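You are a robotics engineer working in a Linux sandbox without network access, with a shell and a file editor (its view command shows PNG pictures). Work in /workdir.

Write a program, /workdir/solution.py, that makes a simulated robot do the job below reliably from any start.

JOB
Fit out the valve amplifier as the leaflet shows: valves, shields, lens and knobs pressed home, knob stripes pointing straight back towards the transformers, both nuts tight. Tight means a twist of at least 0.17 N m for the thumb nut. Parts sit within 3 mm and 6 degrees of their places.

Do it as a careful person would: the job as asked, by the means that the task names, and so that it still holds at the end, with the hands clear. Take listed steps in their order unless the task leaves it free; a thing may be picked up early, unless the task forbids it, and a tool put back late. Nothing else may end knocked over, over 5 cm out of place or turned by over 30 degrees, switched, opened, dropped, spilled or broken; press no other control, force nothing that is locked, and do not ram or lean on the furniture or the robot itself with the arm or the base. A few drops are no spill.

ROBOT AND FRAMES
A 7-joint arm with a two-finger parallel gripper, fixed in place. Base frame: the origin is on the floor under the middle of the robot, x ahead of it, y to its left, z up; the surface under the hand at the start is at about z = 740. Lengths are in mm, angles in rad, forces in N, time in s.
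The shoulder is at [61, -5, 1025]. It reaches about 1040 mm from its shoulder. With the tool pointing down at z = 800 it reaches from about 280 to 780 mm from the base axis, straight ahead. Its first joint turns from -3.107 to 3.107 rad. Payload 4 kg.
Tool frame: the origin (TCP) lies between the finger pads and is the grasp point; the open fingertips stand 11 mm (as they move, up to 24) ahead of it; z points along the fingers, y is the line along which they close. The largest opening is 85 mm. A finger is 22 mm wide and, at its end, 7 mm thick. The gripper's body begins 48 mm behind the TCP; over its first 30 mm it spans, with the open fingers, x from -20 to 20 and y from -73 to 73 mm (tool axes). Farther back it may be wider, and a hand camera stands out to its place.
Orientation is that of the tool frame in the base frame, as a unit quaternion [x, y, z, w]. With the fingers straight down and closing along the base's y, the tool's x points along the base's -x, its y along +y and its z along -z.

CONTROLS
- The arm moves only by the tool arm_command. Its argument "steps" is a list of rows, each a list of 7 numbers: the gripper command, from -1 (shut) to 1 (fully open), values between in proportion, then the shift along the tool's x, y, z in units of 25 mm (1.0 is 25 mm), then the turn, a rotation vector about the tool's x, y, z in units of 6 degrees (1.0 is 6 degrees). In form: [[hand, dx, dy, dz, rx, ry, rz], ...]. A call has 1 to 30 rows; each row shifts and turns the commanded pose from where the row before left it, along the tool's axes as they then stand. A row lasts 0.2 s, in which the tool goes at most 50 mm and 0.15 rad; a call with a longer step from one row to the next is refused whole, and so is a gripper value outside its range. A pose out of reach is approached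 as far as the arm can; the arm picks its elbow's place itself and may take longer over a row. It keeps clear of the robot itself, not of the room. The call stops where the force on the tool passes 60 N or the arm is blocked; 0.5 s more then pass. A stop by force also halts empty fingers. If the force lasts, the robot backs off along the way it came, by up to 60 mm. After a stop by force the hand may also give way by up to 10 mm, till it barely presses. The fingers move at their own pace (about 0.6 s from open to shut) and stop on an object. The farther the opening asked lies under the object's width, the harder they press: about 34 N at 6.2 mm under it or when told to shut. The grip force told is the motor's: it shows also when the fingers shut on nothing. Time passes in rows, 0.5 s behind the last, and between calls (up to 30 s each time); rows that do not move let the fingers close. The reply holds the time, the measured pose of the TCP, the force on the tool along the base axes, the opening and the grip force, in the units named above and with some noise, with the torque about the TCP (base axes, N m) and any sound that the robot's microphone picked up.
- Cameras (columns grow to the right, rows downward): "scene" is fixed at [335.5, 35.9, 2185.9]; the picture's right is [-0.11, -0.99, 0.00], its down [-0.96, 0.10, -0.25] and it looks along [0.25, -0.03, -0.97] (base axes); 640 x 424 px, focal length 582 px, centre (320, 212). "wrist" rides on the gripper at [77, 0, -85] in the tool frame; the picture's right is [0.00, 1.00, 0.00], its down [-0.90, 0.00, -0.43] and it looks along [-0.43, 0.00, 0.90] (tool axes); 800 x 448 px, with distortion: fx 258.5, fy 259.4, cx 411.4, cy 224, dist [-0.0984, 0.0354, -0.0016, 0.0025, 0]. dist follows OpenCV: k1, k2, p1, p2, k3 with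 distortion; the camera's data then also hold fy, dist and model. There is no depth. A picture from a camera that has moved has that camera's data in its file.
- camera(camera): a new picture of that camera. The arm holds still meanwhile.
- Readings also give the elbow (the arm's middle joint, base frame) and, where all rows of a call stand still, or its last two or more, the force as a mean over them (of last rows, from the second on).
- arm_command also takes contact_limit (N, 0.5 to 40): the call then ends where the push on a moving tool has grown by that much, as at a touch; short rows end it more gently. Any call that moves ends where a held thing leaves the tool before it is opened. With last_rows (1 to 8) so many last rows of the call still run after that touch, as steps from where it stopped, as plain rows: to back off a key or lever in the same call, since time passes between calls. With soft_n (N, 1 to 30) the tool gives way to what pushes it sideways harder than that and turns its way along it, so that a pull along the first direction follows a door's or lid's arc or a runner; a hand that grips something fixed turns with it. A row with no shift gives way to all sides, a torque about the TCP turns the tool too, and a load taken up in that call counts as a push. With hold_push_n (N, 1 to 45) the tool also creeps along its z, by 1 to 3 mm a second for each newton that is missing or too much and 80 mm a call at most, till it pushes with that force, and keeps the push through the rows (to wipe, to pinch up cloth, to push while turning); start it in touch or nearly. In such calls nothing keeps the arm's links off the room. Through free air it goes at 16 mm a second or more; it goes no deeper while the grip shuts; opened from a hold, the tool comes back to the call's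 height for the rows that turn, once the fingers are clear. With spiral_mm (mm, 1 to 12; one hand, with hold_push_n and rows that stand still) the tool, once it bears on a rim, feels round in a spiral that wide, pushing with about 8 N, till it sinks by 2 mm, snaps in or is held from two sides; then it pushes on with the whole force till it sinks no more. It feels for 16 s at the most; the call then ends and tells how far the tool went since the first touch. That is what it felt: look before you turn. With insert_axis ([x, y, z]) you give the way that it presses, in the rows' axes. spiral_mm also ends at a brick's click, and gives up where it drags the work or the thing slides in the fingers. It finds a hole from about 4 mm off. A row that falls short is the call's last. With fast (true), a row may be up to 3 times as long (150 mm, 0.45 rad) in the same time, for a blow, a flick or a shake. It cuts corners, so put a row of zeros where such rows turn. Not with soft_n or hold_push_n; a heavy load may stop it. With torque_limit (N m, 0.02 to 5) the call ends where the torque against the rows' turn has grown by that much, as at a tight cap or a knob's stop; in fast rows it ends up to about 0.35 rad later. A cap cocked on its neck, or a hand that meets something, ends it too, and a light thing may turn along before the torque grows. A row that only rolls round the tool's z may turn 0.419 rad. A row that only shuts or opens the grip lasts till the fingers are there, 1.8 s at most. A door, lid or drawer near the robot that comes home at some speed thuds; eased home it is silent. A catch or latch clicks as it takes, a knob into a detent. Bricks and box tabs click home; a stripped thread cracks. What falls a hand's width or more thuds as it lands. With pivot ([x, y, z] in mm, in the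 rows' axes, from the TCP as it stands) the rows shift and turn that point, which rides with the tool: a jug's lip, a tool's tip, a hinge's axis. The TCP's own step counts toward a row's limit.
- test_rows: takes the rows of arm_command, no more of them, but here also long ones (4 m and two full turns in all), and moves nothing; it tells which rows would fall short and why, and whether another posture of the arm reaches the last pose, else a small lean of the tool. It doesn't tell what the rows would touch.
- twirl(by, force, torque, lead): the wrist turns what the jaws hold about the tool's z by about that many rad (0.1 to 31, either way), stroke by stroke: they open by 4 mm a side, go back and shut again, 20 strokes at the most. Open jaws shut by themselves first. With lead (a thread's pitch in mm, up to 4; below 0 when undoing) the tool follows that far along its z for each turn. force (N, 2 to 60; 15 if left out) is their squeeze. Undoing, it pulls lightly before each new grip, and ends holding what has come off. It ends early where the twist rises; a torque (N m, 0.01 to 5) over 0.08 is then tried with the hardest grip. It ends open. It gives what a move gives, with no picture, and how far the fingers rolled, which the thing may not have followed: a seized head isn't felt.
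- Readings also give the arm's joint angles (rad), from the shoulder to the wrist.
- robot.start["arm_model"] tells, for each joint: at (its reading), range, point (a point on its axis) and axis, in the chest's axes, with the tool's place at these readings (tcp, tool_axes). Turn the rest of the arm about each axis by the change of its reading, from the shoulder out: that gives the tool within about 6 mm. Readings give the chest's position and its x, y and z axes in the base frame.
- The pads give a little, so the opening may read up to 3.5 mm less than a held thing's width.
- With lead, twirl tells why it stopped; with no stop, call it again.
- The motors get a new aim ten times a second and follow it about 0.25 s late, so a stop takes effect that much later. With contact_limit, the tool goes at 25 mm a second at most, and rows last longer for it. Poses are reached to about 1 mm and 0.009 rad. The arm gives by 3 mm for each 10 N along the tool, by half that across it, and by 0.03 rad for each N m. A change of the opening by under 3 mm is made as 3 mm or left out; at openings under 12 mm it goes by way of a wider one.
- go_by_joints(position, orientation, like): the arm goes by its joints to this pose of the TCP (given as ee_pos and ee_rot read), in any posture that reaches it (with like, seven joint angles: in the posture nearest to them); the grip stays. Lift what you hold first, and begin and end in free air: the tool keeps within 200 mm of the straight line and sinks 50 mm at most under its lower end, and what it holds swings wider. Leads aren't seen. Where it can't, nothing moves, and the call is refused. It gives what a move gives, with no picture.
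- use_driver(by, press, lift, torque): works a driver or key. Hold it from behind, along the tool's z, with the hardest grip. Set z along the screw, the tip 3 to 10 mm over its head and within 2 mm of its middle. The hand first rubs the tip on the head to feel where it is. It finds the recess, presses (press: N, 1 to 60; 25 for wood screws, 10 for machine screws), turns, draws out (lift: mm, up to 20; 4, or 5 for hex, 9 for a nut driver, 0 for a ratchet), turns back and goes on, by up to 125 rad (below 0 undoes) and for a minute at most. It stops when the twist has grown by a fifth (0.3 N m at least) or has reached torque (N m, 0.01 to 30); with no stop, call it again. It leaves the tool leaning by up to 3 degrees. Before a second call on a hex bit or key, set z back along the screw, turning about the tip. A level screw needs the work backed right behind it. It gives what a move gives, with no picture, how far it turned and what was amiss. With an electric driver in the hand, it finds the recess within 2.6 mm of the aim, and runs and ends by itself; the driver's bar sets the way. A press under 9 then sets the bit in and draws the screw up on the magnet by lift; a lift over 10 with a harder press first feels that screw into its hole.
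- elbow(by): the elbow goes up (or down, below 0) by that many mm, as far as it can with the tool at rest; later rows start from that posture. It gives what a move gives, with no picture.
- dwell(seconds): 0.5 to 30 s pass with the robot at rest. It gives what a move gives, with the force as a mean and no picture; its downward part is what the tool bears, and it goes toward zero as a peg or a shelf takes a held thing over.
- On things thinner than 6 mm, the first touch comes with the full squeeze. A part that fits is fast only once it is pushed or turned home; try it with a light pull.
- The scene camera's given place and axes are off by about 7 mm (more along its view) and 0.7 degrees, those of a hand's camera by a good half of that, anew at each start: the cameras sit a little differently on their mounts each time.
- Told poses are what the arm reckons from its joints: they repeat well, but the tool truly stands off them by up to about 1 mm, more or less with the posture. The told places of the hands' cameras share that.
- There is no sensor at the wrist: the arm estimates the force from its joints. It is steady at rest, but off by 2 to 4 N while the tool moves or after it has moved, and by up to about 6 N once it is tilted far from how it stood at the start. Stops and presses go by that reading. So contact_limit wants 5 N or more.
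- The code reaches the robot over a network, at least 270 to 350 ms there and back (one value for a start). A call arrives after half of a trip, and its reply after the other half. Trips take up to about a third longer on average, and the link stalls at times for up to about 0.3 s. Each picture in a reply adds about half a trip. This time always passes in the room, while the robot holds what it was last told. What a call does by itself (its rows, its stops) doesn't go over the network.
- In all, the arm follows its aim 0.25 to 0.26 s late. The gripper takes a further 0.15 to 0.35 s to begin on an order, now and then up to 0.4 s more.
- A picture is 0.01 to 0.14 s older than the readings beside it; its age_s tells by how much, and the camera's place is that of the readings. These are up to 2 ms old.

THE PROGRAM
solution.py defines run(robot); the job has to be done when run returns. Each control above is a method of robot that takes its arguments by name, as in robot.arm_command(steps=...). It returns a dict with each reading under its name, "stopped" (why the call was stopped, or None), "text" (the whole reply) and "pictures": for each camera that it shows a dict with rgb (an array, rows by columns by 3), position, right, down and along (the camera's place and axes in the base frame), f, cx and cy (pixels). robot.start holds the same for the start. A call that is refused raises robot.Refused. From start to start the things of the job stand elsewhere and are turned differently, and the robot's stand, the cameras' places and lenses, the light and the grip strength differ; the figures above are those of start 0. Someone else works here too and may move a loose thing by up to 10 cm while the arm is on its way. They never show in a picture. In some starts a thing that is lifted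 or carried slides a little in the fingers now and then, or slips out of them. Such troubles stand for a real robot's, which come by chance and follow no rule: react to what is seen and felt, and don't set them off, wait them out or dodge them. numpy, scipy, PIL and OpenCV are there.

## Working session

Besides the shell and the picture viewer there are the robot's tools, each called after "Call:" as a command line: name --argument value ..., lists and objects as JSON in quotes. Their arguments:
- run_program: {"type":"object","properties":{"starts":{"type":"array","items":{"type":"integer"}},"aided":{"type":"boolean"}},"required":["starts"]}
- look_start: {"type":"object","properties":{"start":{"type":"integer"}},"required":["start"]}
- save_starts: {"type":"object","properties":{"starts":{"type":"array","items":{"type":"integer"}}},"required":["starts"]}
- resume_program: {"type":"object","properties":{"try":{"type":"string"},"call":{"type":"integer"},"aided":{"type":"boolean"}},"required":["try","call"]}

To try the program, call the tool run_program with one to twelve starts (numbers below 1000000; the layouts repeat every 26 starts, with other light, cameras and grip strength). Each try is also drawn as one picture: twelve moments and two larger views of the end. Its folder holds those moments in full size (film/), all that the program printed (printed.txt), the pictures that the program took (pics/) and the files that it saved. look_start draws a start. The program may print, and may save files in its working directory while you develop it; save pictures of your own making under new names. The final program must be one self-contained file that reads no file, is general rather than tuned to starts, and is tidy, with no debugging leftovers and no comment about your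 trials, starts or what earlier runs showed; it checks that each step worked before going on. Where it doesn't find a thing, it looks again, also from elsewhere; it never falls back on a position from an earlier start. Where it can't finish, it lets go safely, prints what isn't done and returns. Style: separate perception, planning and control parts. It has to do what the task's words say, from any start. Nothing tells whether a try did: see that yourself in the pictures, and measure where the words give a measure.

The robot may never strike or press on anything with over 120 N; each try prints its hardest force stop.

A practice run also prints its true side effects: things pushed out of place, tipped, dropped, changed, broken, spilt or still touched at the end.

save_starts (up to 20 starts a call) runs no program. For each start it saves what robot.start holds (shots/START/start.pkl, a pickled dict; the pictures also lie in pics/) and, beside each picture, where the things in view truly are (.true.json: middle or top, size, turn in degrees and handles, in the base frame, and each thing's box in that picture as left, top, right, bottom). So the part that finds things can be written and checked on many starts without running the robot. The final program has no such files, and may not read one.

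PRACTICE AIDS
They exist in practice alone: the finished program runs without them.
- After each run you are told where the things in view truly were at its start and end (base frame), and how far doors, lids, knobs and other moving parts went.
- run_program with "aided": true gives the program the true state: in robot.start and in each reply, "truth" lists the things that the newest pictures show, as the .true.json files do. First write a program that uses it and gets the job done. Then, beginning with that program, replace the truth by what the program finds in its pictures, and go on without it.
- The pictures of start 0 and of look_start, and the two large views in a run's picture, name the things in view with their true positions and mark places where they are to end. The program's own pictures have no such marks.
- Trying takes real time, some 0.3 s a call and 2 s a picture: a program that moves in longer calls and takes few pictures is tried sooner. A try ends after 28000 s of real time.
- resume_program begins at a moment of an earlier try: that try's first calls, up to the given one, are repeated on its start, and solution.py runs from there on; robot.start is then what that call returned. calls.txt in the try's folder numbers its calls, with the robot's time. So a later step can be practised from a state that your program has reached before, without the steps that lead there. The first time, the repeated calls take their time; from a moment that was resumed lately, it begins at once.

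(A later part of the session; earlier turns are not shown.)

```bash
cd /workdir; cat src/c3_planner.py; cat dev/brief.sh dev/half2.py dev/knobs.py
```

```text
class Planner:
    """Chooses holds and ways for the hand."""

    def __init__(self, kin):
        self.kin = kin
        self.mishaps = []       # poses of the tool at which a hold went wrong

    def pulled_in(self, pose):
        """A pose moved towards the robot as far as is needed for easy reach."""
        wrist = pose.p - self.kin.hand * pose.axis - self.kin.shoulder
        excess = np.linalg.norm(wrist[:2]) - math.sqrt(EASY_REACH ** 2 - wrist[2] ** 2)
        return pose.shifted(-unit(wrist * [1, 1, 0]) * max(excess, 0))

    def ill_fame(self, tool):
        """The added cost of a hold that is much like some that went wrong."""
        return 1.5 * sum(np.linalg.norm(tool.p - pose.p) < 25 and np.trace(tool.R.T @ pose.R) > 2.9
                         for pose in self.mishaps)

    def in_reach(self, holds, rise):
        """The holds from which the tool can rise so far, with a cost for working near the end of the reach."""
        p, z = (np.reshape(v, (-1, 3)) for v in ([h.tool.p for h in holds], [h.tool.axis for h in holds]))
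        stretch = np.array([self.kin.stretch(p + up * Z, z) for up in (0, rise)])
        return [replace(hold, cost=hold.cost + max(most - 700, 0) / 25 + self.ill_fame(hold.tool))
                for hold, least, most in zip(holds, stretch.min(axis=0), stretch.max(axis=0))
                if least > 300 and most < self.kin.reach - 1]

    def forearm_is_clear(self, room, postures):
        joints = self.kin.forward(postures)[2]
        points = joints[:, 5, None] + np.linspace(0, 1, 8)[:, None] * (joints[:, 3] - joints[:, 5])[:, None]
        return bool(np.all(points[..., 2] - 55 > room.at(points, 40)))

    def usable(self, holds, width, room, near, spares=(14, 10, 6)):
        """The holds that have room for the hand, with their openings, postures and full costs, the best first."""
        found = []
        holds = list(itertools.compress(holds, hand_is_clear(room, [hold.tool for hold in holds], width)))
        for spare, roomy, cost in zip(spares, (True, False, False), (0, 0.6, 1.5)):
            clear = np.all([hand_is_clear(room, [hold.tool.shifted(way_out(hold.tool) * back) for hold in holds],
                                          width + spare, roomy) for back in (0, 12)], axis=0)
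            for hold in itertools.compress(holds, clear):
                posture, effort = self.kin.posture(hold.tool, near)
                if posture is not None:
                    found.append(Hold(hold.tool, hold.cost + cost + effort, width + spare, posture))
            holds = list(itertools.compress(holds, ~clear))
        return sorted(found, key=lambda hold: hold.cost)

    def add_way(self, hold, room, rise, load=None):
        """Finds the way from a hold up to the travelling height; False if something is in it."""
        low = hold.tool.shifted(way_out(hold.tool) * rise)
        highest = [up for up in np.arange(0, TRAVEL_Z - low.p[2], 10)
                   if up == 0 or self.kin.stretch(low.p + up * Z, low.axis) < EASY_REACH + 10][-1]
        straight = self.pulled_in(low.shifted((TRAVEL_Z - low.p[2]) * Z))
        backed = [self.pulled_in(straight.shifted(-back * unit(low.axis * [1, 1, 0]))) for back in (60, 120)]
        knees = [low.shifted(up * Z) for up in (highest, min(highest, 60), 0)]
        for knee, top in itertools.product(knees, [straight] + backed):
            poses = [between(a, b, share) for a, b in ((low, knee), (knee, top)) for share in np.linspace(0, 1, 14)]
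            if (hand_is_clear(room, poses, hold.opening).all() and hand_is_clear(room, [top], FULL_OPENING, True)[0]
                    and (not load or stays_over(room, poses[15:], load.pose(surface(load.kind, 4.0)[0]), 2, 1).all())
                    and self.kin.posture(top)[0] is not None):
                hold.way = [low, knee, top]
                return self.forearm_is_clear(room, hold.posture)
        return False

    def grips(self, part, room, near, to_fit=False, like=None):
        """Usable holds of a part, roughly from the best on; with like, only those turned much like that pose."""
        frames = [R for R in grip_frames(part) if like is None or np.trace(R.T @ like.R) > 2.94]
        options = sorted(self.in_reach(grip_options(part, frames, to_fit), LIFT), key=lambda hold: hold.cost)
        for first in range(0, len(options), 150):
            yield from self.usable(options[first:first + 150], part.kind.width, room, near)

    def releases(self, load, targets, room, rise, near):
        """Usable holds that have a load at one of the target poses, the best first."""
        holds = [Hold(target @ load.pose.inverse()) for target in targets]
        return self.usable(self.in_reach(holds, rise), load.kind.width, room, near)

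    def transfer(self, grips, targets, room, rise, breadth):
        """The cheapest transfer by one of the (hold, part) pairs to a pose that targets gives for its load, or None."""
        plans = []
        for count, (grip, part) in enumerate(grips):
            best = min((plan.cost for plan in plans), default=math.inf)
            if count > 40 * breadth or len(plans) > 3 * breadth or (count > 10 and grip.cost > best):
                break
            load = Part(part.kind, grip.tool.inverse() @ part.pose)
            releases = self.releases(load, targets(load), room, rise, grip.posture)
            if releases and self.add_way(grip, room, LIFT, load):
                plans += [Transfer(grip, release, load) for release in releases[:3]]
        plans.sort(key=lambda plan: plan.cost)
        return next((plan for plan in plans if self.add_way(plan.release, room, rise, plan.load)), None)

    def fitting(self, bench, part, place, near, like=None):
        """A transfer of a part straight to its place, or None."""
        room = bench.room(without=[part, bench.fitted.get((SMALL, place))])
        seats = [bench.seat(part.kind, place, yaw) for yaw in part.kind.yaws]
        grips = ((grip, part) for grip in self.grips(part, room, near, True, like))
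        return self.transfer(grips, lambda _: seats, room, part.kind.rise, 40)

    def screwing(self, bench, place, near):
        """The most upright hold from which the wrist can screw a nut down its stud, or None."""
        room, nut = bench.room(without=[bench.fitted.get((NUT, place))]), bench.seat(NUT, place).p
        outward = heading(bearing(nut - self.kin.shoulder))
        for lean in np.radians(np.arange(0, 20, 1.0)):
            z = outward * math.sin(lean) - Z * math.cos(lean)
            tip = nut + z * (NUT.top - 2 - 23 * math.sin(lean))
            frames = axes_from(z, outward) @ turn(Z, degrees_range(150, 30))
            holds = [Hold(Pose(R, tip - z * fingertip(NUT.width))) for R in frames]
            for hold in self.usable(self.in_reach(holds, 6), NUT.width, room, near, spares=(14, 14)):
                if self.add_way(hold, room, 16):
                    return hold
        return None

    def free_spots(self, bench, room, count):
        """Spots in easy reach with the most bare table round them."""
        points = room.grid(TABLE_Z, 10.0)
        bare = (room.at(points, 8) < TABLE_Z + 1) & bench.on_table(points, 10)
        space = cv2.distanceTransform(bare.astype(np.uint8), cv2.DIST_L2, 5) * 10
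        distance = np.linalg.norm((points - self.kin.shoulder)[..., :2], axis=-1)
        merit = (np.minimum(space, 110) - 0.3 * np.abs(distance - 480)
                 - 0.02 * np.linalg.norm(points - bench.amp.p, axis=-1))
        for _ in range(count):
            spot = points.reshape(-1, 3)[merit.argmax()]
            merit[np.linalg.norm(points - spot, axis=-1) < 120] = -np.inf
            yield spot

    def laying_down(self, load, spots, slope=0.0):
        """Poses in which a load may be laid down at these spots.

        A lying part has its top towards the robot, raised by a slope.
        """
        kind, poses = load.kind, []
        spin = Pose(turn(Y, -slope) @ turn(Z, -bearing(load.pose.R[2])) if kind.lying else np.eye(3), np.zeros(3))
        for spot, offset in itertools.product(spots, degrees_range(90 if kind.lying else 165, 30)):
            pose = resting_pose(kind, *spot[:2], bearing(self.kin.shoulder - spot) + offset) @ spin
            poses.append(pose.shifted(Z * (TABLE_Z + 1 - pose(surface(kind, 2.0)[0])[:, 2].min())))
        return poses

    def putting_down(self, bench, load, near):
        """Holds that lay a load on a free spot, as flat as the grip allows."""
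        room = bench.room()
        spots = list(self.free_spots(bench, room, 4))
        for slope in np.radians([0, 15, 30, 45, 60]):
            releases = self.releases(load, self.laying_down(load, spots, slope), room, LIFT, near)
            yield from itertools.islice((hold for hold in releases if self.add_way(hold, room, LIFT, load)), 3)

    def twisting_grips(self, part, room, full_room, near, like):
        """Holds askew to a long part, which turn it into line as the fingers shut; each with the part so turned."""
        for skew in np.radians([12, -12, 24, -24, 36, -36, 45, -45]):
            turned = Part(part.kind, part.pose.turned(Z * skew, part.pose.p))
            points = turned.pose(surface(part.kind, 4.0)[0])
            if np.any(room.at(points) > points[:, 2] + 3) and part.kind is not GUARD:
                continue
            for grip in itertools.islice(self.grips(turned, room, near, like=like), 100):
                tools = [grip.tool.shifted(way_out(grip.tool) * back) for back in (0, 12)]
                opening = next((opening for opening in np.arange(grip.opening, FULL_OPENING - 5, 4)
                                if hand_is_clear(full_room, tools, opening).all()), None)
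                if opening and hand_is_clear(room, tools, opening + 5).all():
                    yield replace(grip, opening=opening + 5, cost=grip.cost + 4 * abs(skew)), turned

    def fetching(self, bench, part, near, like=None):
        """A transfer of a part to where it is easy to take, or None."""
        room = bench.room(without=[part])
        spots = list(self.free_spots(bench, room, 2))

        def plan(grips):
            return self.transfer(grips, lambda load: self.laying_down(load, spots), room, LIFT, 10)

        plans = [plan((grip, part) for grip in self.grips(part, room, near, like=like))]
        if part.kind.lying and (not plans[0] or plans[0].grip.cost > 7):
            grips = self.twisting_grips(part, room, bench.room(), near, like)
            plans.append(plan(sorted(grips, key=lambda grip: grip[0].cost)))
        return min(filter(None, plans), key=lambda plan: plan.cost, default=None)

    def useful_shifts(self, bench, part, room):
        """Shifts over the table that leave a part easier to take, as (gain, direction, length, on top)."""
        grid = plane_grid(Pose(np.eye(3), part.pose.p), 300, 300, 4.0).reshape(-1, 3)
        heights = np.where(bench.on_table(grid), room.at(grid) - TABLE_Z, 40)
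        points, wanted = grid[heights > 3], 22 + 0.6 * heights[heights > 3].clip(0, 120)
        for offset in degrees_range(180, 15)[1:]:
            direction, lengths = heading(bearing(spine_of(part)) + offset), np.arange(0, 151, 5.0)
            shifts = np.outer(lengths, direction)
            gaps = gaps_round(part, shifts, points)
            far = np.linalg.norm((part.pose.p + shifts - self.kin.shoulder)[:, :2], axis=1)
            trouble = (np.maximum(wanted - gaps, 0).max(axis=1, initial=0) / 25
                       + np.maximum(30 - gaps.min(axis=1, initial=30), 0) / 25 + np.maximum(far - 650, 0) / 70)
            free = np.logical_and.accumulate(np.all(gaps > np.minimum(gaps[0], 3) - 3, axis=1))
            gains = np.where(free, trouble[0] - trouble - lengths / 300, 0)
            askew = abs(math.sin(2 * offset)) if part.kind.lying else 0
            for on_top, most in ((False, 150), (False, 50), (True, 15 if abs(math.sin(offset)) > 0.3 else 40)):
                best = gains[lengths <= most].argmax()
                if gains[best] > 0.1 and (part.kind.lying or not on_top):
                    yield gains[best] * (1 - 0.6 * askew) * (0.6 if on_top else 1), direction, lengths[best], on_top

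    def shove_starts(self, part, direction, on_top, full_room):
        """Holds with the shut fingers on top of a part, or close behind it."""
        starts, corners = [], pad_corners(0.0)
        for R, cost in shoving_frames():
            points = corners @ R.T
            lowest = points[points[:, 2] < points[:, 2].min() + 0.5].mean(axis=0)
            height = TABLE_Z + (0.5 * part.kind.radius if part.kind.lying else 3) - lowest[2]
            nose = R[:, 2] * min((part.pose.p[2] - height) / R[2, 2], fingertip(0))
            p = part.pose.p + part.kind.width / 2 * Z - lowest if on_top else np.append((part.pose.p - nose)[:2], height)
            starts.append(Hold(Pose(R, p), cost))
        if on_top:
            return starts
        starts, behind = self.in_reach(starts, 0), []
        for back in part.kind.radius + np.arange(10, 70, 4):
            tools = [hold.tool.shifted(-direction * back) for hold in starts]
            clear = hand_is_clear(full_room, tools, 0)
            behind += [Hold(tool.shifted(-2 * direction), hold.cost + back / 50)
                       for hold, tool in itertools.compress(zip(starts, tools), clear)]
            starts = list(itertools.compress(starts, ~clear))
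        return behind

    def shoving(self, bench, part, near):
        """A shove that leaves a part easier to take, or None."""
        room, full_room = bench.room(without=[part]), bench.room()
        for _, direction, length, on_top in sorted(self.useful_shifts(bench, part, room), key=lambda way: -way[0]):
            starts = self.in_reach(self.shove_starts(part, direction, on_top, full_room), LIFT)
            for start in self.usable(starts, 0, room if on_top else full_room, near, spares=(0, 0))[:40]:
                free = stays_over(full_room, [start.tool.shifted(direction * run) for run in range(50)],
                                  hand_points(0)[0], 0, 0)
                run = direction * (1.7 * length + 8 if on_top else length + free.argmin())
                path = [start.tool.shifted(run * share) for share in np.linspace(0, 1, 12)]
                end = Hold(path[-1], posture=self.kin.posture(path[-1], start.posture)[0])
                if ((on_top or not free.all()) and end.posture is not None and hand_is_clear(room, path, 0).all()
                        and self.add_way(start, full_room, LIFT) and self.add_way(end, room, LIFT)):
                    return Shove(start, end, on_top, part.pose.shifted(direction * length))
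        return None

    def poses_along(self, start, goal, count):
        """The tool's poses as the joints turn evenly from one posture to another."""
        p, R, _, _ = self.kin.forward(np.linspace(start, goal, count))
        return list(map(Pose, R, p))

    def swing_is_clear(self, start, goal, room, opening, load):
        """True if the arm keeps well away from everything on its way from one posture to another."""
        poses = self.poses_along(start, goal, 25)[1:-1]
        clouds = [*hand_points(round(opening))] + ([load.pose(surface(load.kind, 4.0)[0])] if load else [])
        return (all(stays_over(room, poses, points, 14, 9).all() for points in clouds)
                and self.forearm_is_clear(room, np.linspace(start, goal, 25)[1:-1]))

    def route(self, start, goal, room, opening, load):
        """Postures to swing through from one posture to another, each swing fairly straight; or None."""
        lean_back, bend = np.eye(7)[1], np.eye(7)[3]
        for back, folded in ((0, 0), (0.15, 0), (0.2, 0.3), (0.35, 0.3), (0.45, 0.6)):
            detour = folded * bend - back * lean_back
            stops = [start, *(np.linspace(start, goal, 7)[[1, 5]] + detour if back else []), goal]
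            if all(self.swing_is_clear(a, b, room, opening, load) for a, b in itertools.pairwise(stops)):
                return [q for a, b in itertools.pairwise(stops) for q in self.straight_swings(a, b)]
        return None

    def straight_swings(self, start, goal):
        p = np.array([pose.p for pose in self.poses_along(start, goal, 9)])
        if np.linalg.norm(p - np.linspace(p[0], p[-1], 9), axis=1).max() < 110 and p[:, 2].min() > p[::8, 2].min() - 30:
            return [goal]
        middle = (start + goal) / 2
        return self.straight_swings(start, middle) + self.straight_swings(middle, goal)
#!/bin/bash
# brief.sh RUNDIR [from-regex] [width]
cut -c1-120 $1/say.txt | sed "s/\['.*//" | awk -v pat="${2:-.}" '$0~pat{on=1} on' | sed -E 's/\[ +/[/g; s/ +\]/]/g' | awk '/touch /{n++; z=$NF; sub(/\]/,"",z); if(n<8) t=t" "z; next} {if(n){print "t"n":"t; n=0;t=""} print}' | grep -v -e " push " | sed -E 's/gap (\S+) off.*/gap \1/; s/^[0-9]+ +(seen|gap|press|twirl|laid)/\1/; s/press \[\S+ +\S+ +(\S+)\] (.).*/p\1\2/; s/ moved//' | tr -s ' ' | tr '\n' ';' | sed -E 's/;([0-9]+ [a-z]+ [a-z]* ?(\(|fetch|shove|search))/\n\1/g' | cut -c1-${3:-260}; echo


_fill = Job.fill
def _skip(self, kind, place):
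    if kind in (OUTPUT, RECTIFIER, SMALL, SHIELD):
        self.bench.fitted[kind, place] = Part(kind, self.bench.seat(kind, place))
    else:
        try: _fill(self, kind, place)
        except Unfinished as e:
            print("Not done:", e)
            if self.load: raise
Job.fill = _skip
ATTEMPTS = 4


_fill = Job.fill
def _skip(self, kind, place):
    if kind is KNOB and len(self.bench.fitted) < 2: _fill(self, kind, place)
Job.fill = _skip
TEST_TWIST = math.radians(9)
DEV_LIMIT = 400
```

```bash
cd /workdir; cat runs/029_start13/say.txt | cut -c1-150 | head -60; cat tmp/k1.py; cat dev/data.py
```

```text
37 knob (-108, -85) fit [ 435. -233.] 2.7
42   seen 0.57 moved 0.6 0
46   gap 0.3 off [ 0.1  0.6 -0.1]
55   stripe 0.0
58   touch [ 0.7 -0.1  9.3]
65    push 18 10.2
66   press [ 0.1  0.1 -0.9] True
67   stripe -9.5
68   twist chest axes: [[1.0, 0.0, 0.0], [0.0, 1.0, 0.0], [0.0, 0.0, 1.0]]
69   stripe -9.5
70   twist chest axes: [[1.0, 0.0, 0.0], [0.0, 1.0, 0.0], [0.0, 0.0, 1.0]]
71   stripe -9.0
72   twist chest axes: [[1.0, 0.0, 0.0], [0.0, 1.0, 0.0], [0.0, 0.0, 1.0]]
73   stripe -9.0
74   twist chest axes: [[1.0, 0.0, 0.0], [0.0, 1.0, 0.0], [0.0, 0.0, 1.0]]
78 knob (-46, -85) fit [ 565. -211.] 3.7
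83   seen 0.70 moved 0.6 0
88   gap 0.3 off [ 0.4  0.5 -0.4]
97   stripe 2.5
100   touch [ 0.2 -0.8  0.5]
104    push 23 1.5
105   press [ 0.3 -1.  -0.9] True
106   stripe -11.5
107   twist chest axes: [[1.0, 0.0, 0.0], [0.0, 1.0, 0.0], [0.0, 0.0, 1.0]]
108   stripe -9.0
109   twist chest axes: [[1.0, 0.0, 0.0], [0.0, 1.0, 0.0], [0.0, 0.0, 1.0]]
110   stripe -12.0
111   twist chest axes: [[1.0, 0.0, -0.0001], [0.0, 1.0, 0.0], [0.0001, 0.0, 1.0]]
112   stripe -12.0
113   twist chest axes: [[1.0, 0.0, -0.0002], [0.0, 1.0, 0.0001], [0.0002, -0.0001, 1.0]]
peak MB 297
import sys; sys.path.insert(0,'.')
from dev.data import *
ims=[]
for s in (7,10,8,17,2,1):
    d=f'runs/028_start{s}'; L,V,amp=replay(d); last=None; R={n:(name,a,r) for n,name,a,r in L}
    for line in open(d+'/say.txt'):
        w=line.split()
        if w[1]=='knob' and ' fit ' in line:
            n=int(w[0]); ns=[c for c in V.calls if c>n][:6]; xy=[float(x) for x in line.split('[')[1].split(']')[0].split()]
            def tr(c,p): return min([t for t in V[c].truth if 'knob' in t['name']],key=lambda t:np.linalg.norm(np.array(t['centre'])[:len(p)]-p))
            t=tr(ns[1],xy); p=examine(KNOB,resting_pose(KNOB,*xy,0),[V[c] for c in ns[:2]])
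            e=lambda pose,t:round(math.degrees(wrap(bearing(pose.R[:,0])-math.radians(t['yaw']+90))),1)
            h=unit(V[ns[1]].lens.pose.R[:,1]*[1,1,0]); err=p.pose.p-t['centre']
            out=f'{s} {n} table: score {p.score:.2f} err along {err@h:.1f} across {err@np.cross(Z,h):.1f} yaw {e(p.pose,t)}'
            c=ns[5]; tool=V[c].lens.pose@V[c].lens.error.inverse()@CAMERA_ON_HAND.inverse(); t=tr(c,tool([0,0,20]))
            if 805<t['centre'][2]<840:
                q=stripe_pose(Pose(amp.R@turn(Z,math.pi/2),np.array(t["centre"])+[1,-1,1]),V[c],36); out+=f' | hand yaw err {e(q,t)} true off {math.degrees(wrap(math.radians(t["yaw"])-bearing(amp.R[:,0]))):.0f} tilt {t["tilt"]}'
                im,_=V[c].flatten(V[c].rgb,plane_grid(Pose(amp.R,np.array(t['centre'])+8.5*Z),16,16,.2)); ims.append(im[:,:,::-1].astype(np.uint8))
            print(out)
mont(ims[:32],8)
import sys,pickle,os; sys.path.insert(0,'/workdir')
from dev.logs import *; from dev.mont import *; from lib import *
import lib
np.set_printoptions(suppress=True,precision=2,linewidth=200)
NAMES={'output valve':OUTPUT,'rectifier valve':RECTIFIER,'small valve':SMALL,'valve shield':SHIELD,'valve guard':GUARD,'thumb nut':NUT,'amplifier knob':KNOB,'lamp lens':LENS}
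KINDS={k.name:k for k in LEAFLET_ORDER}
def folder(s): return f'/workdir/runs/{"014" if s<12 else "016" if s<19 else "017"}_start{s}'
def scene(s):
    P,T,st=shots(folder(s)); f=f'/workdir/tmp/cal{s}.pkl'
    if not os.path.exists(f):
        V=[View(p_,g,np.zeros(6)) for p_,g in P]; amp,corr=calibrate(V,find_amplifier(V[0])[1]); pickle.dump((amp.R,amp.p,corr),open(f,'wb'))
    R,p,corr=pickle.load(open(f,'rb'))
    V=[View(p_,g,corr) for p_,g in P]; parts=[]
    for t in T:
        if t['name'] in NAMES:
            k=NAMES[t['name']]; y=t['yaw']+{OUTPUT:-90,RECTIFIER:-90,SMALL:-90,KNOB:90}.get(k,0)
            parts.append((k,resting_pose(k,*t['centre'][:2],math.radians(y)),t))
    return V,Pose(R,p),parts,T,st
def save_bench(s,b,st):
    P=lambda p:None if p is None else (p.R,p.p)
    pickle.dump((P(b.amp),P(b.leaflet),P(b.rack),b.strangers.heights.astype(np.int16),[(c.kind.name,P(c.pose),c.score) for c in b.loose],{k:v for k,v in st.items() if k!='pictures'}),open(f'/workdir/tmp/bench{s}.pkl','wb'))
def load_bench(s):
    a,l,r,h,parts,st=pickle.load(open(f'/workdir/tmp/bench{s}.pkl','rb'))
    b=Bench(Pose(*a),Pose(*l),r and Pose(*r)); b.strangers=HeightMap(b.amp.p,h.astype(np.float32)); b.loose=[Part(KINDS[n],Pose(*p),sc) for n,p,sc in parts]
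    b.guard_rest=[c.pose for c in b.loose if c.kind is GUARD][0]
    return b,st
def draw(b,room=None):
    room=room or b.room(); im=cv2.applyColorMap(((room.heights-740)*1.6).clip(0,255).astype(np.uint8),cv2.COLORMAP_TURBO)
    for c in b.loose:
        if c.kind.lying: r,k=room.cells(c.pose([0,0,c.kind.top])); cv2.circle(im,(int(k),int(r)),5,(255,255,255),-1)
    return np.ascontiguousarray(im.transpose(1,0,2)[::-1,::-1][420:1220,130:1470])
def replay(d):
    """log, corrected views by call number, amp pose"""
    L=load(d); gap=85; P={}
    for n,name,a,r in L:
        if isinstance(r,dict):
            gap=r.get('finger_gap',gap)
            if n and r.get('pictures'): P[n]=(r['pictures']['wrist'],gap,r.get('truth'))
    f=f'{d}/cal.pkl'
    if not os.path.exists(f):
        V=[View(p,g,np.zeros(6)) for p,g,_ in list(P.values())[:17]]; amp,corr=calibrate(V,find_amplifier(V[0])[1]); pickle.dump((amp.R,amp.p,corr),open(f,'wb'))
    R,p,corr=pickle.load(open(f,'rb'))
    class VV(dict):
        def __missing__(s,n): s[n]=View(P[n][0],P[n][1],corr); s[n].truth=P[n][2]; return s[n]
    V=VV(); V.calls=list(P)
    return L,V,Pose(R,p)
```

```bash
cd /workdir; cat src/b1_view.py
```

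```text
# ======================================================================================
# Perception
# ======================================================================================


class Lens:
    """A camera's place and optics. The correction of its mounting is a shift and a turn in its own axes."""

    def __init__(self, picture, correction):
        told = Pose(axes_from(picture["along"], np.array(picture["right"])), picture["position"])
        self.error = Pose(Rotation.from_rotvec(correction[3:]).as_matrix(), correction[:3])
        self.pose = told @ self.error
        self.focal = np.array([picture["f"], picture.get("fy", picture["f"])])
        self.centre = np.array([picture["cx"], picture["cy"]]) - 0.5
        self.distortion = np.array(picture.get("dist", np.zeros(5)), float)

    def project(self, points):
        """Pixels of points in the base frame; those behind the camera land far outside the picture."""
        return self.project_local((np.asarray(points, float) - self.pose.p) @ self.pose.R)

    def project_local(self, local):
        depth = np.maximum(local[..., 2], 1e-3)
        x, y = np.clip(local[..., 0] / depth, -4, 4), np.clip(local[..., 1] / depth, -4, 4)
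        k1, k2, p1, p2 = self.distortion[:4]
        r2 = x * x + y * y
        radial = 1 + r2 * (k1 + k2 * r2)
        bent = np.stack([x * radial + 2 * p1 * x * y + p2 * (r2 + 2 * x * x),
                         y * radial + 2 * p2 * x * y + p1 * (r2 + 2 * y * y)], -1)
        return bent * self.focal + self.centre


def sample(image, pixels, outside=0.0):
    """Image values at an array of (column, row) positions with two leading dimensions."""
    pixels = np.asarray(pixels, np.float32)
    return cv2.remap(image, pixels[..., 0], pixels[..., 1], cv2.INTER_LINEAR, borderValue=(outside,) * 3)


def plane_grid(frame, half_x, half_y, step):
    """Points on a frame's xy plane: rows run along its y, columns along its x."""
    x, y = (np.arange(-round(half / step), round(half / step) + 1) * step for half in (half_x, half_y))
    return frame.p + x[None, :, None] * frame.R[:, 0] + y[:, None, None] * frame.R[:, 1]


def fill_hull(mask, pixels, value):
    cv2.fillConvexPoly(mask, cv2.convexHull(np.clip(pixels, -3000, 3000).round().astype(np.int32)), value)


COLOURS = ["wood", "black", "glass", "dome", "pins", "steel", "hollow", "orange", "red", "brass"]


def ramp(value, zero, one):
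    return np.clip((value - zero) / (one - zero), 0, 1)


def colour_fits(light, redness, yellowness):
    """How well tones fit each of COLOURS, from 0 to 1. Wood is at zero in all three."""
    grey = ramp(yellowness, -0.05, -0.17) * ramp(redness, 0.15, 0.05)
    dull = ramp(yellowness, 0.45, 0.3) * ramp(redness, 0.3, 0.2)
    dark = ramp(light, -0.4, -0.8) * dull
    dim = ramp(light, -0.15, -0.4) * dull
    wood = ramp(np.abs(yellowness), 0.18, 0.1) * ramp(np.abs(redness), 0.13, 0.07) * ramp(light, -0.75, -0.4)
    return [wood,
            np.maximum(dark, 0.5 * grey),
            np.maximum(grey * ramp(light, 0.3, -0.3).clip(0.5), 0.6 * dim) * ramp(light, -1.2, -0.85),
            ramp(light, -0.3, -0.65) * dull,
            np.maximum(grey, 0.5 * dim),
            np.maximum(grey, 0.4 * dim) * ramp(light, -0.7, -0.45),
            np.maximum(dark, 0.5 * np.maximum(grey, dim)),
            ramp(redness, 0.12, 0.3) * ramp(redness, 0.85, 0.65) * ramp(yellowness, -0.2, 0),
            ramp(redness, 0.3, 0.7),
            ramp(yellowness, 0.15, 0.45) * ramp(redness, 0.38, 0.24)]


class View:
    """A picture of the hand camera, with the parts of it that the hand does not hide."""

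    def __init__(self, picture, opening, correction):
        self.picture, self.opening = picture, opening
        self.rgb = picture["rgb"]
        self.correct(correction)

    def correct(self, correction):
        self.lens = Lens(self.picture, correction)
        to_camera = (CAMERA_ON_HAND @ self.lens.error).inverse()
        fingers = [loft_points(piece, 20) * side for piece in finger_pieces(self.opening)
                   for side in ([1, 1, 1], [1, -1, 1])]
        hidden = np.zeros(self.rgb.shape[:2], np.uint8)
        for points in fingers + [loft_points(piece, 20) for piece in HAND_PIECES]:
            fill_hull(hidden, self.lens.project_local(to_camera(points)), 1)
        margin = 9 if np.any(correction) else 35
        self.clear = 1 - cv2.dilate(hidden, np.ones((margin, margin), np.uint8)).astype(np.float32)

    def tones(self):
        """Per pixel: brightness, red over green and green over blue, as logarithms, each against the wood nearby."""
        red, green, blue = cv2.split(np.log(cv2.GaussianBlur(self.rgb.astype(np.float32), (0, 0), 0.5) + 8))
        tones = cv2.merge([(red + 2 * green + blue) / 4, red - green, green - blue])
        coarse = tones[2::4, 2::4]
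        wood = (self.clear[2::4, 2::4] > 0) & np.all((coarse > [3.8, 0.13, 0.28]) & (coarse < [6, 0.45, 0.7]), axis=2)
        typical = np.median(coarse[wood], axis=0) if wood.sum() > 200 else np.array([4.7, 0.26, 0.46])
        weight = (wood & np.all(np.abs(coarse - typical) < [1, 0.07, 0.14], axis=2)).astype(np.float32)
        nearby = ((cv2.GaussianBlur(coarse * weight[..., None], (0, 0), 10) + 0.01 * typical)
                  / (cv2.GaussianBlur(weight, (0, 0), 10) + 0.01)[..., None])
        return tones - cv2.resize(nearby.astype(np.float32), tones.shape[1::-1])

    def colours(self):
        """One layer for each of COLOURS, stacked row-wise: how well each pixel fits it, from 0 to 255."""
        return (np.vstack(colour_fits(*cv2.split(self.tones()))) * 255).astype(np.uint8)

    def colour_at(self, points, layers):
        """How well the points fit the given layers of COLOURS, from 0 to 1."""
        pixels = self.lens.project(points)
        rows = len(self.rgb)
        pixels[..., 1] = np.clip(pixels[..., 1], 0, rows - 1) + rows * layers
        return sample(self.colours, pixels) / np.float32(255)

    def cover(self, mask, points, value):
        """Paints the outline of a convex thing, given by points on it, into a mask of the picture."""
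        ahead = unit(points - self.lens.pose.p) @ self.lens.pose.axis > 0.35
        if np.count_nonzero(ahead) > 2:
            fill_hull(mask, self.lens.project(points[ahead]), value)

    def flatten(self, image, points):
        """An image's values at a grid of points, and where these are in clear view."""
        pixels = self.lens.project(points)
        return sample(image.astype(np.float32), pixels), sample(self.clear, pixels) > 0.99


# ---- The amplifier and the camera's mounting ----


def deck_print(x, y):
    """The brightness of the amplifier's deck at these points, seen from above, and where it counts."""
    def within(places, radius):
        return np.min([np.hypot(x - a, y - b) for a, b in places], axis=0) < radius

    shade = np.where(np.abs(y) < 111, np.where(np.abs(x) < 148, 1.0, np.where(np.abs(x) < 162, 0.15, 0.5)), 0.5)
    shade[within(RINGS, 21) & ~within(RINGS, 16.8)] = 0.1
    shade[within(COLLARS, 12) | within(DIALS + [LAMP], 4)] = 0.5
    for a, b in TRANSFORMERS:
        shade[(np.abs(x - a) < 39) & (np.abs(y - b) < 25)] = 0.1
    return shade, (np.abs(x) < 170) & (np.abs(y + 10) < 115)


def best_match(image, template, mask=None):
    """The best correlation, and its (x, y) offset from the image's middle in pixels."""
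    scores = np.nan_to_num(cv2.matchTemplate(image, template, cv2.TM_CCOEFF_NORMED, mask=mask), posinf=0, neginf=0)
    _, score, _, (u, v) = cv2.minMaxLoc(scores)
    if not (0 < u < scores.shape[1] - 1 and 0 < v < scores.shape[0] - 1):
        return 0.0, np.zeros(2)
    peak = [at + 0.5 * (before - after) / min(before + after - 2 * score, -1e-9)
            for at, (before, _, after) in ((u, scores[v, u - 1:u + 2]), (v, scores[v - 1:v + 2, u]))]
    return score, np.array(peak) - (np.array(scores.shape[::-1]) - 1) / 2


def slide_and_turn(image, frame, step, drawing, half, yaws):
    """Matches a drawing, which gives a shade and a mask for points, to an image taken over a frame's plane.

    Gives the best correlation and the drawing's pose there.
    """
    best = 0.0, frame
    for yaw in yaws:
        x, y, _ = plane_grid(Pose(turn(Z, -yaw), np.zeros(3)), half, half, step).transpose(2, 0, 1)
        shade, mask = (layer.astype(np.float32) for layer in drawing(x, y))
        score, offset = best_match(image.astype(np.float32), cv2.GaussianBlur(shade, (0, 0), 0.8), mask)
        if score > best[0]:
            best = score, frame @ Pose(turn(Z, yaw), np.append(offset * step, 0))
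    return best


def degrees_range(half, step):
    return np.radians(np.arange(-half, half + step / 2, step))


def match_deck(view, guess, span, step, yaws):
    """Looks for the deck's print round a guess; gives the best score and pose."""
    blue, clear = view.flatten(np.sqrt(view.rgb[..., 2], dtype=np.float32), plane_grid(guess, span + 200, span + 200, step))
    if clear.sum() * step ** 2 < 4e4:
        return 0.0, guess
    return slide_and_turn(np.where(clear, blue, np.median(blue[clear])), guess, step, deck_print, 200, yaws)


def find_amplifier(view):
    """How well the amplifier's deck shows in a picture, up to 1, and its rough pose."""
    ahead = Pose(np.eye(3), np.append(view.lens.pose.p[:2] * 1.3, TABLE_Z + DECK_HEIGHT))
    _, rough = match_deck(view, ahead, 600, 5.0, degrees_range(177, 6))
    return match_deck(view, rough, 20, 2.0, degrees_range(6, 1))


def mark_template(dial, step):
    """A printed dial or socket ring as a template and its mask."""
    x, y, _ = plane_grid(Pose(np.eye(3), np.zeros(3)), 24, 24, step).transpose(2, 0, 1)
    r = np.hypot(x, y)
    ink, mask = (r > 16.8) & (r < 21), (r > 12.5) & (r < 24)
    if dial:
        ink = np.any([np.hypot(x - 14.5 * math.sin(a), y - 14.5 * math.cos(a)) < (0.8 if a else 1.5)
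                      for a in degrees_range(120, 30)], axis=0)
        mask = (r > 11.8) & (r < 18) & (y > -13)
    return cv2.GaussianBlur(1 - ink.astype(np.float32), (0, 0), 0.5 / step), mask.astype(np.float32)


def find_marks(view, amp, span):
    """The dials and rings seen near their expected places, as (point on the deck, pixel) pairs.

    A wide search allows for a wrong scale, and takes only the rings.
    """
    step, found = 0.4, []
    searches = [(RINGS, False, 2, 0.4)] if span > 8 else [(DIALS, True, 1, 0.5), (RINGS, False, 2, 0.75)]
    for places, dial, channel, least in searches:
        template, mask = mark_template(dial, step)
        for x, y in places:
            frame = amp @ Pose(np.eye(3), [x, y, 0])
            patch, clear = view.flatten(view.rgb[..., channel], plane_grid(frame, 24 + span, 24 + span, step))
            if clear.mean() > 0.9:
                score, offset = best_match(patch, template, mask)
                if score > least:
                    found.append((np.array([x, y, 0.0]), view.lens.project(frame(np.append(offset * step, 0)))))
    return found


def adjust(views, sightings, amp, correction, with_camera):
    """Fits the amplifier's pose, and the camera's correction if asked, to the marks seen in each view.

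    The arm's told poses are slightly off in each posture, so each view may also shift a little.
    """
    seen = [(view, *map(np.array, zip(*marks))) for view, marks in zip(views, sightings) if marks]
    spread = np.array([6, 6, 12, 0.015, 0.015, 0.015])

    def unpack(v):
        return amp.turned(Z * v[3], amp.p).shifted(v[:3]), v[4:10] * spread if with_camera else correction

    def residuals(v):
        pose, mounting = unpack(v)
        errors = [(Lens(view.picture, mounting).project(pose(points) + shift) - pixels).ravel() / 0.3
                  for (view, points, pixels), shift in zip(seen, v[10:].reshape(-1, 3))]
        return np.concatenate(errors + [v[4:10], v[10:] / 0.4, [(pose.p[2] - TABLE_Z - DECK_HEIGHT) / 0.7]])

    start = np.concatenate([np.zeros(4), correction / spread, np.zeros(3 * len(seen))])
    return unpack(least_squares(residuals, start, loss="soft_l1", f_scale=2, x_scale="jac").x)


def calibrate(views, amp):
    """The amplifier's exact pose and the camera's correction, or None if too few marks are seen."""
    correction = np.zeros(6)
    guesses = [match_deck(view, amp, 20, 2.0, degrees_range(3, 1))[1] for view in views]
    for span in (16.0, 5.0, 2.5, 2.0):
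        sightings = [find_marks(view, guess, span) for view, guess in zip(views, guesses)]
        if sum(len(marks) >= 2 for marks in sightings) < 4:
            return None
        amp, correction = adjust(views, sightings, amp, correction, with_camera=True)
        guesses = [amp] * len(views)
        for view in views:
            view.correct(correction)
    return amp, correction
```

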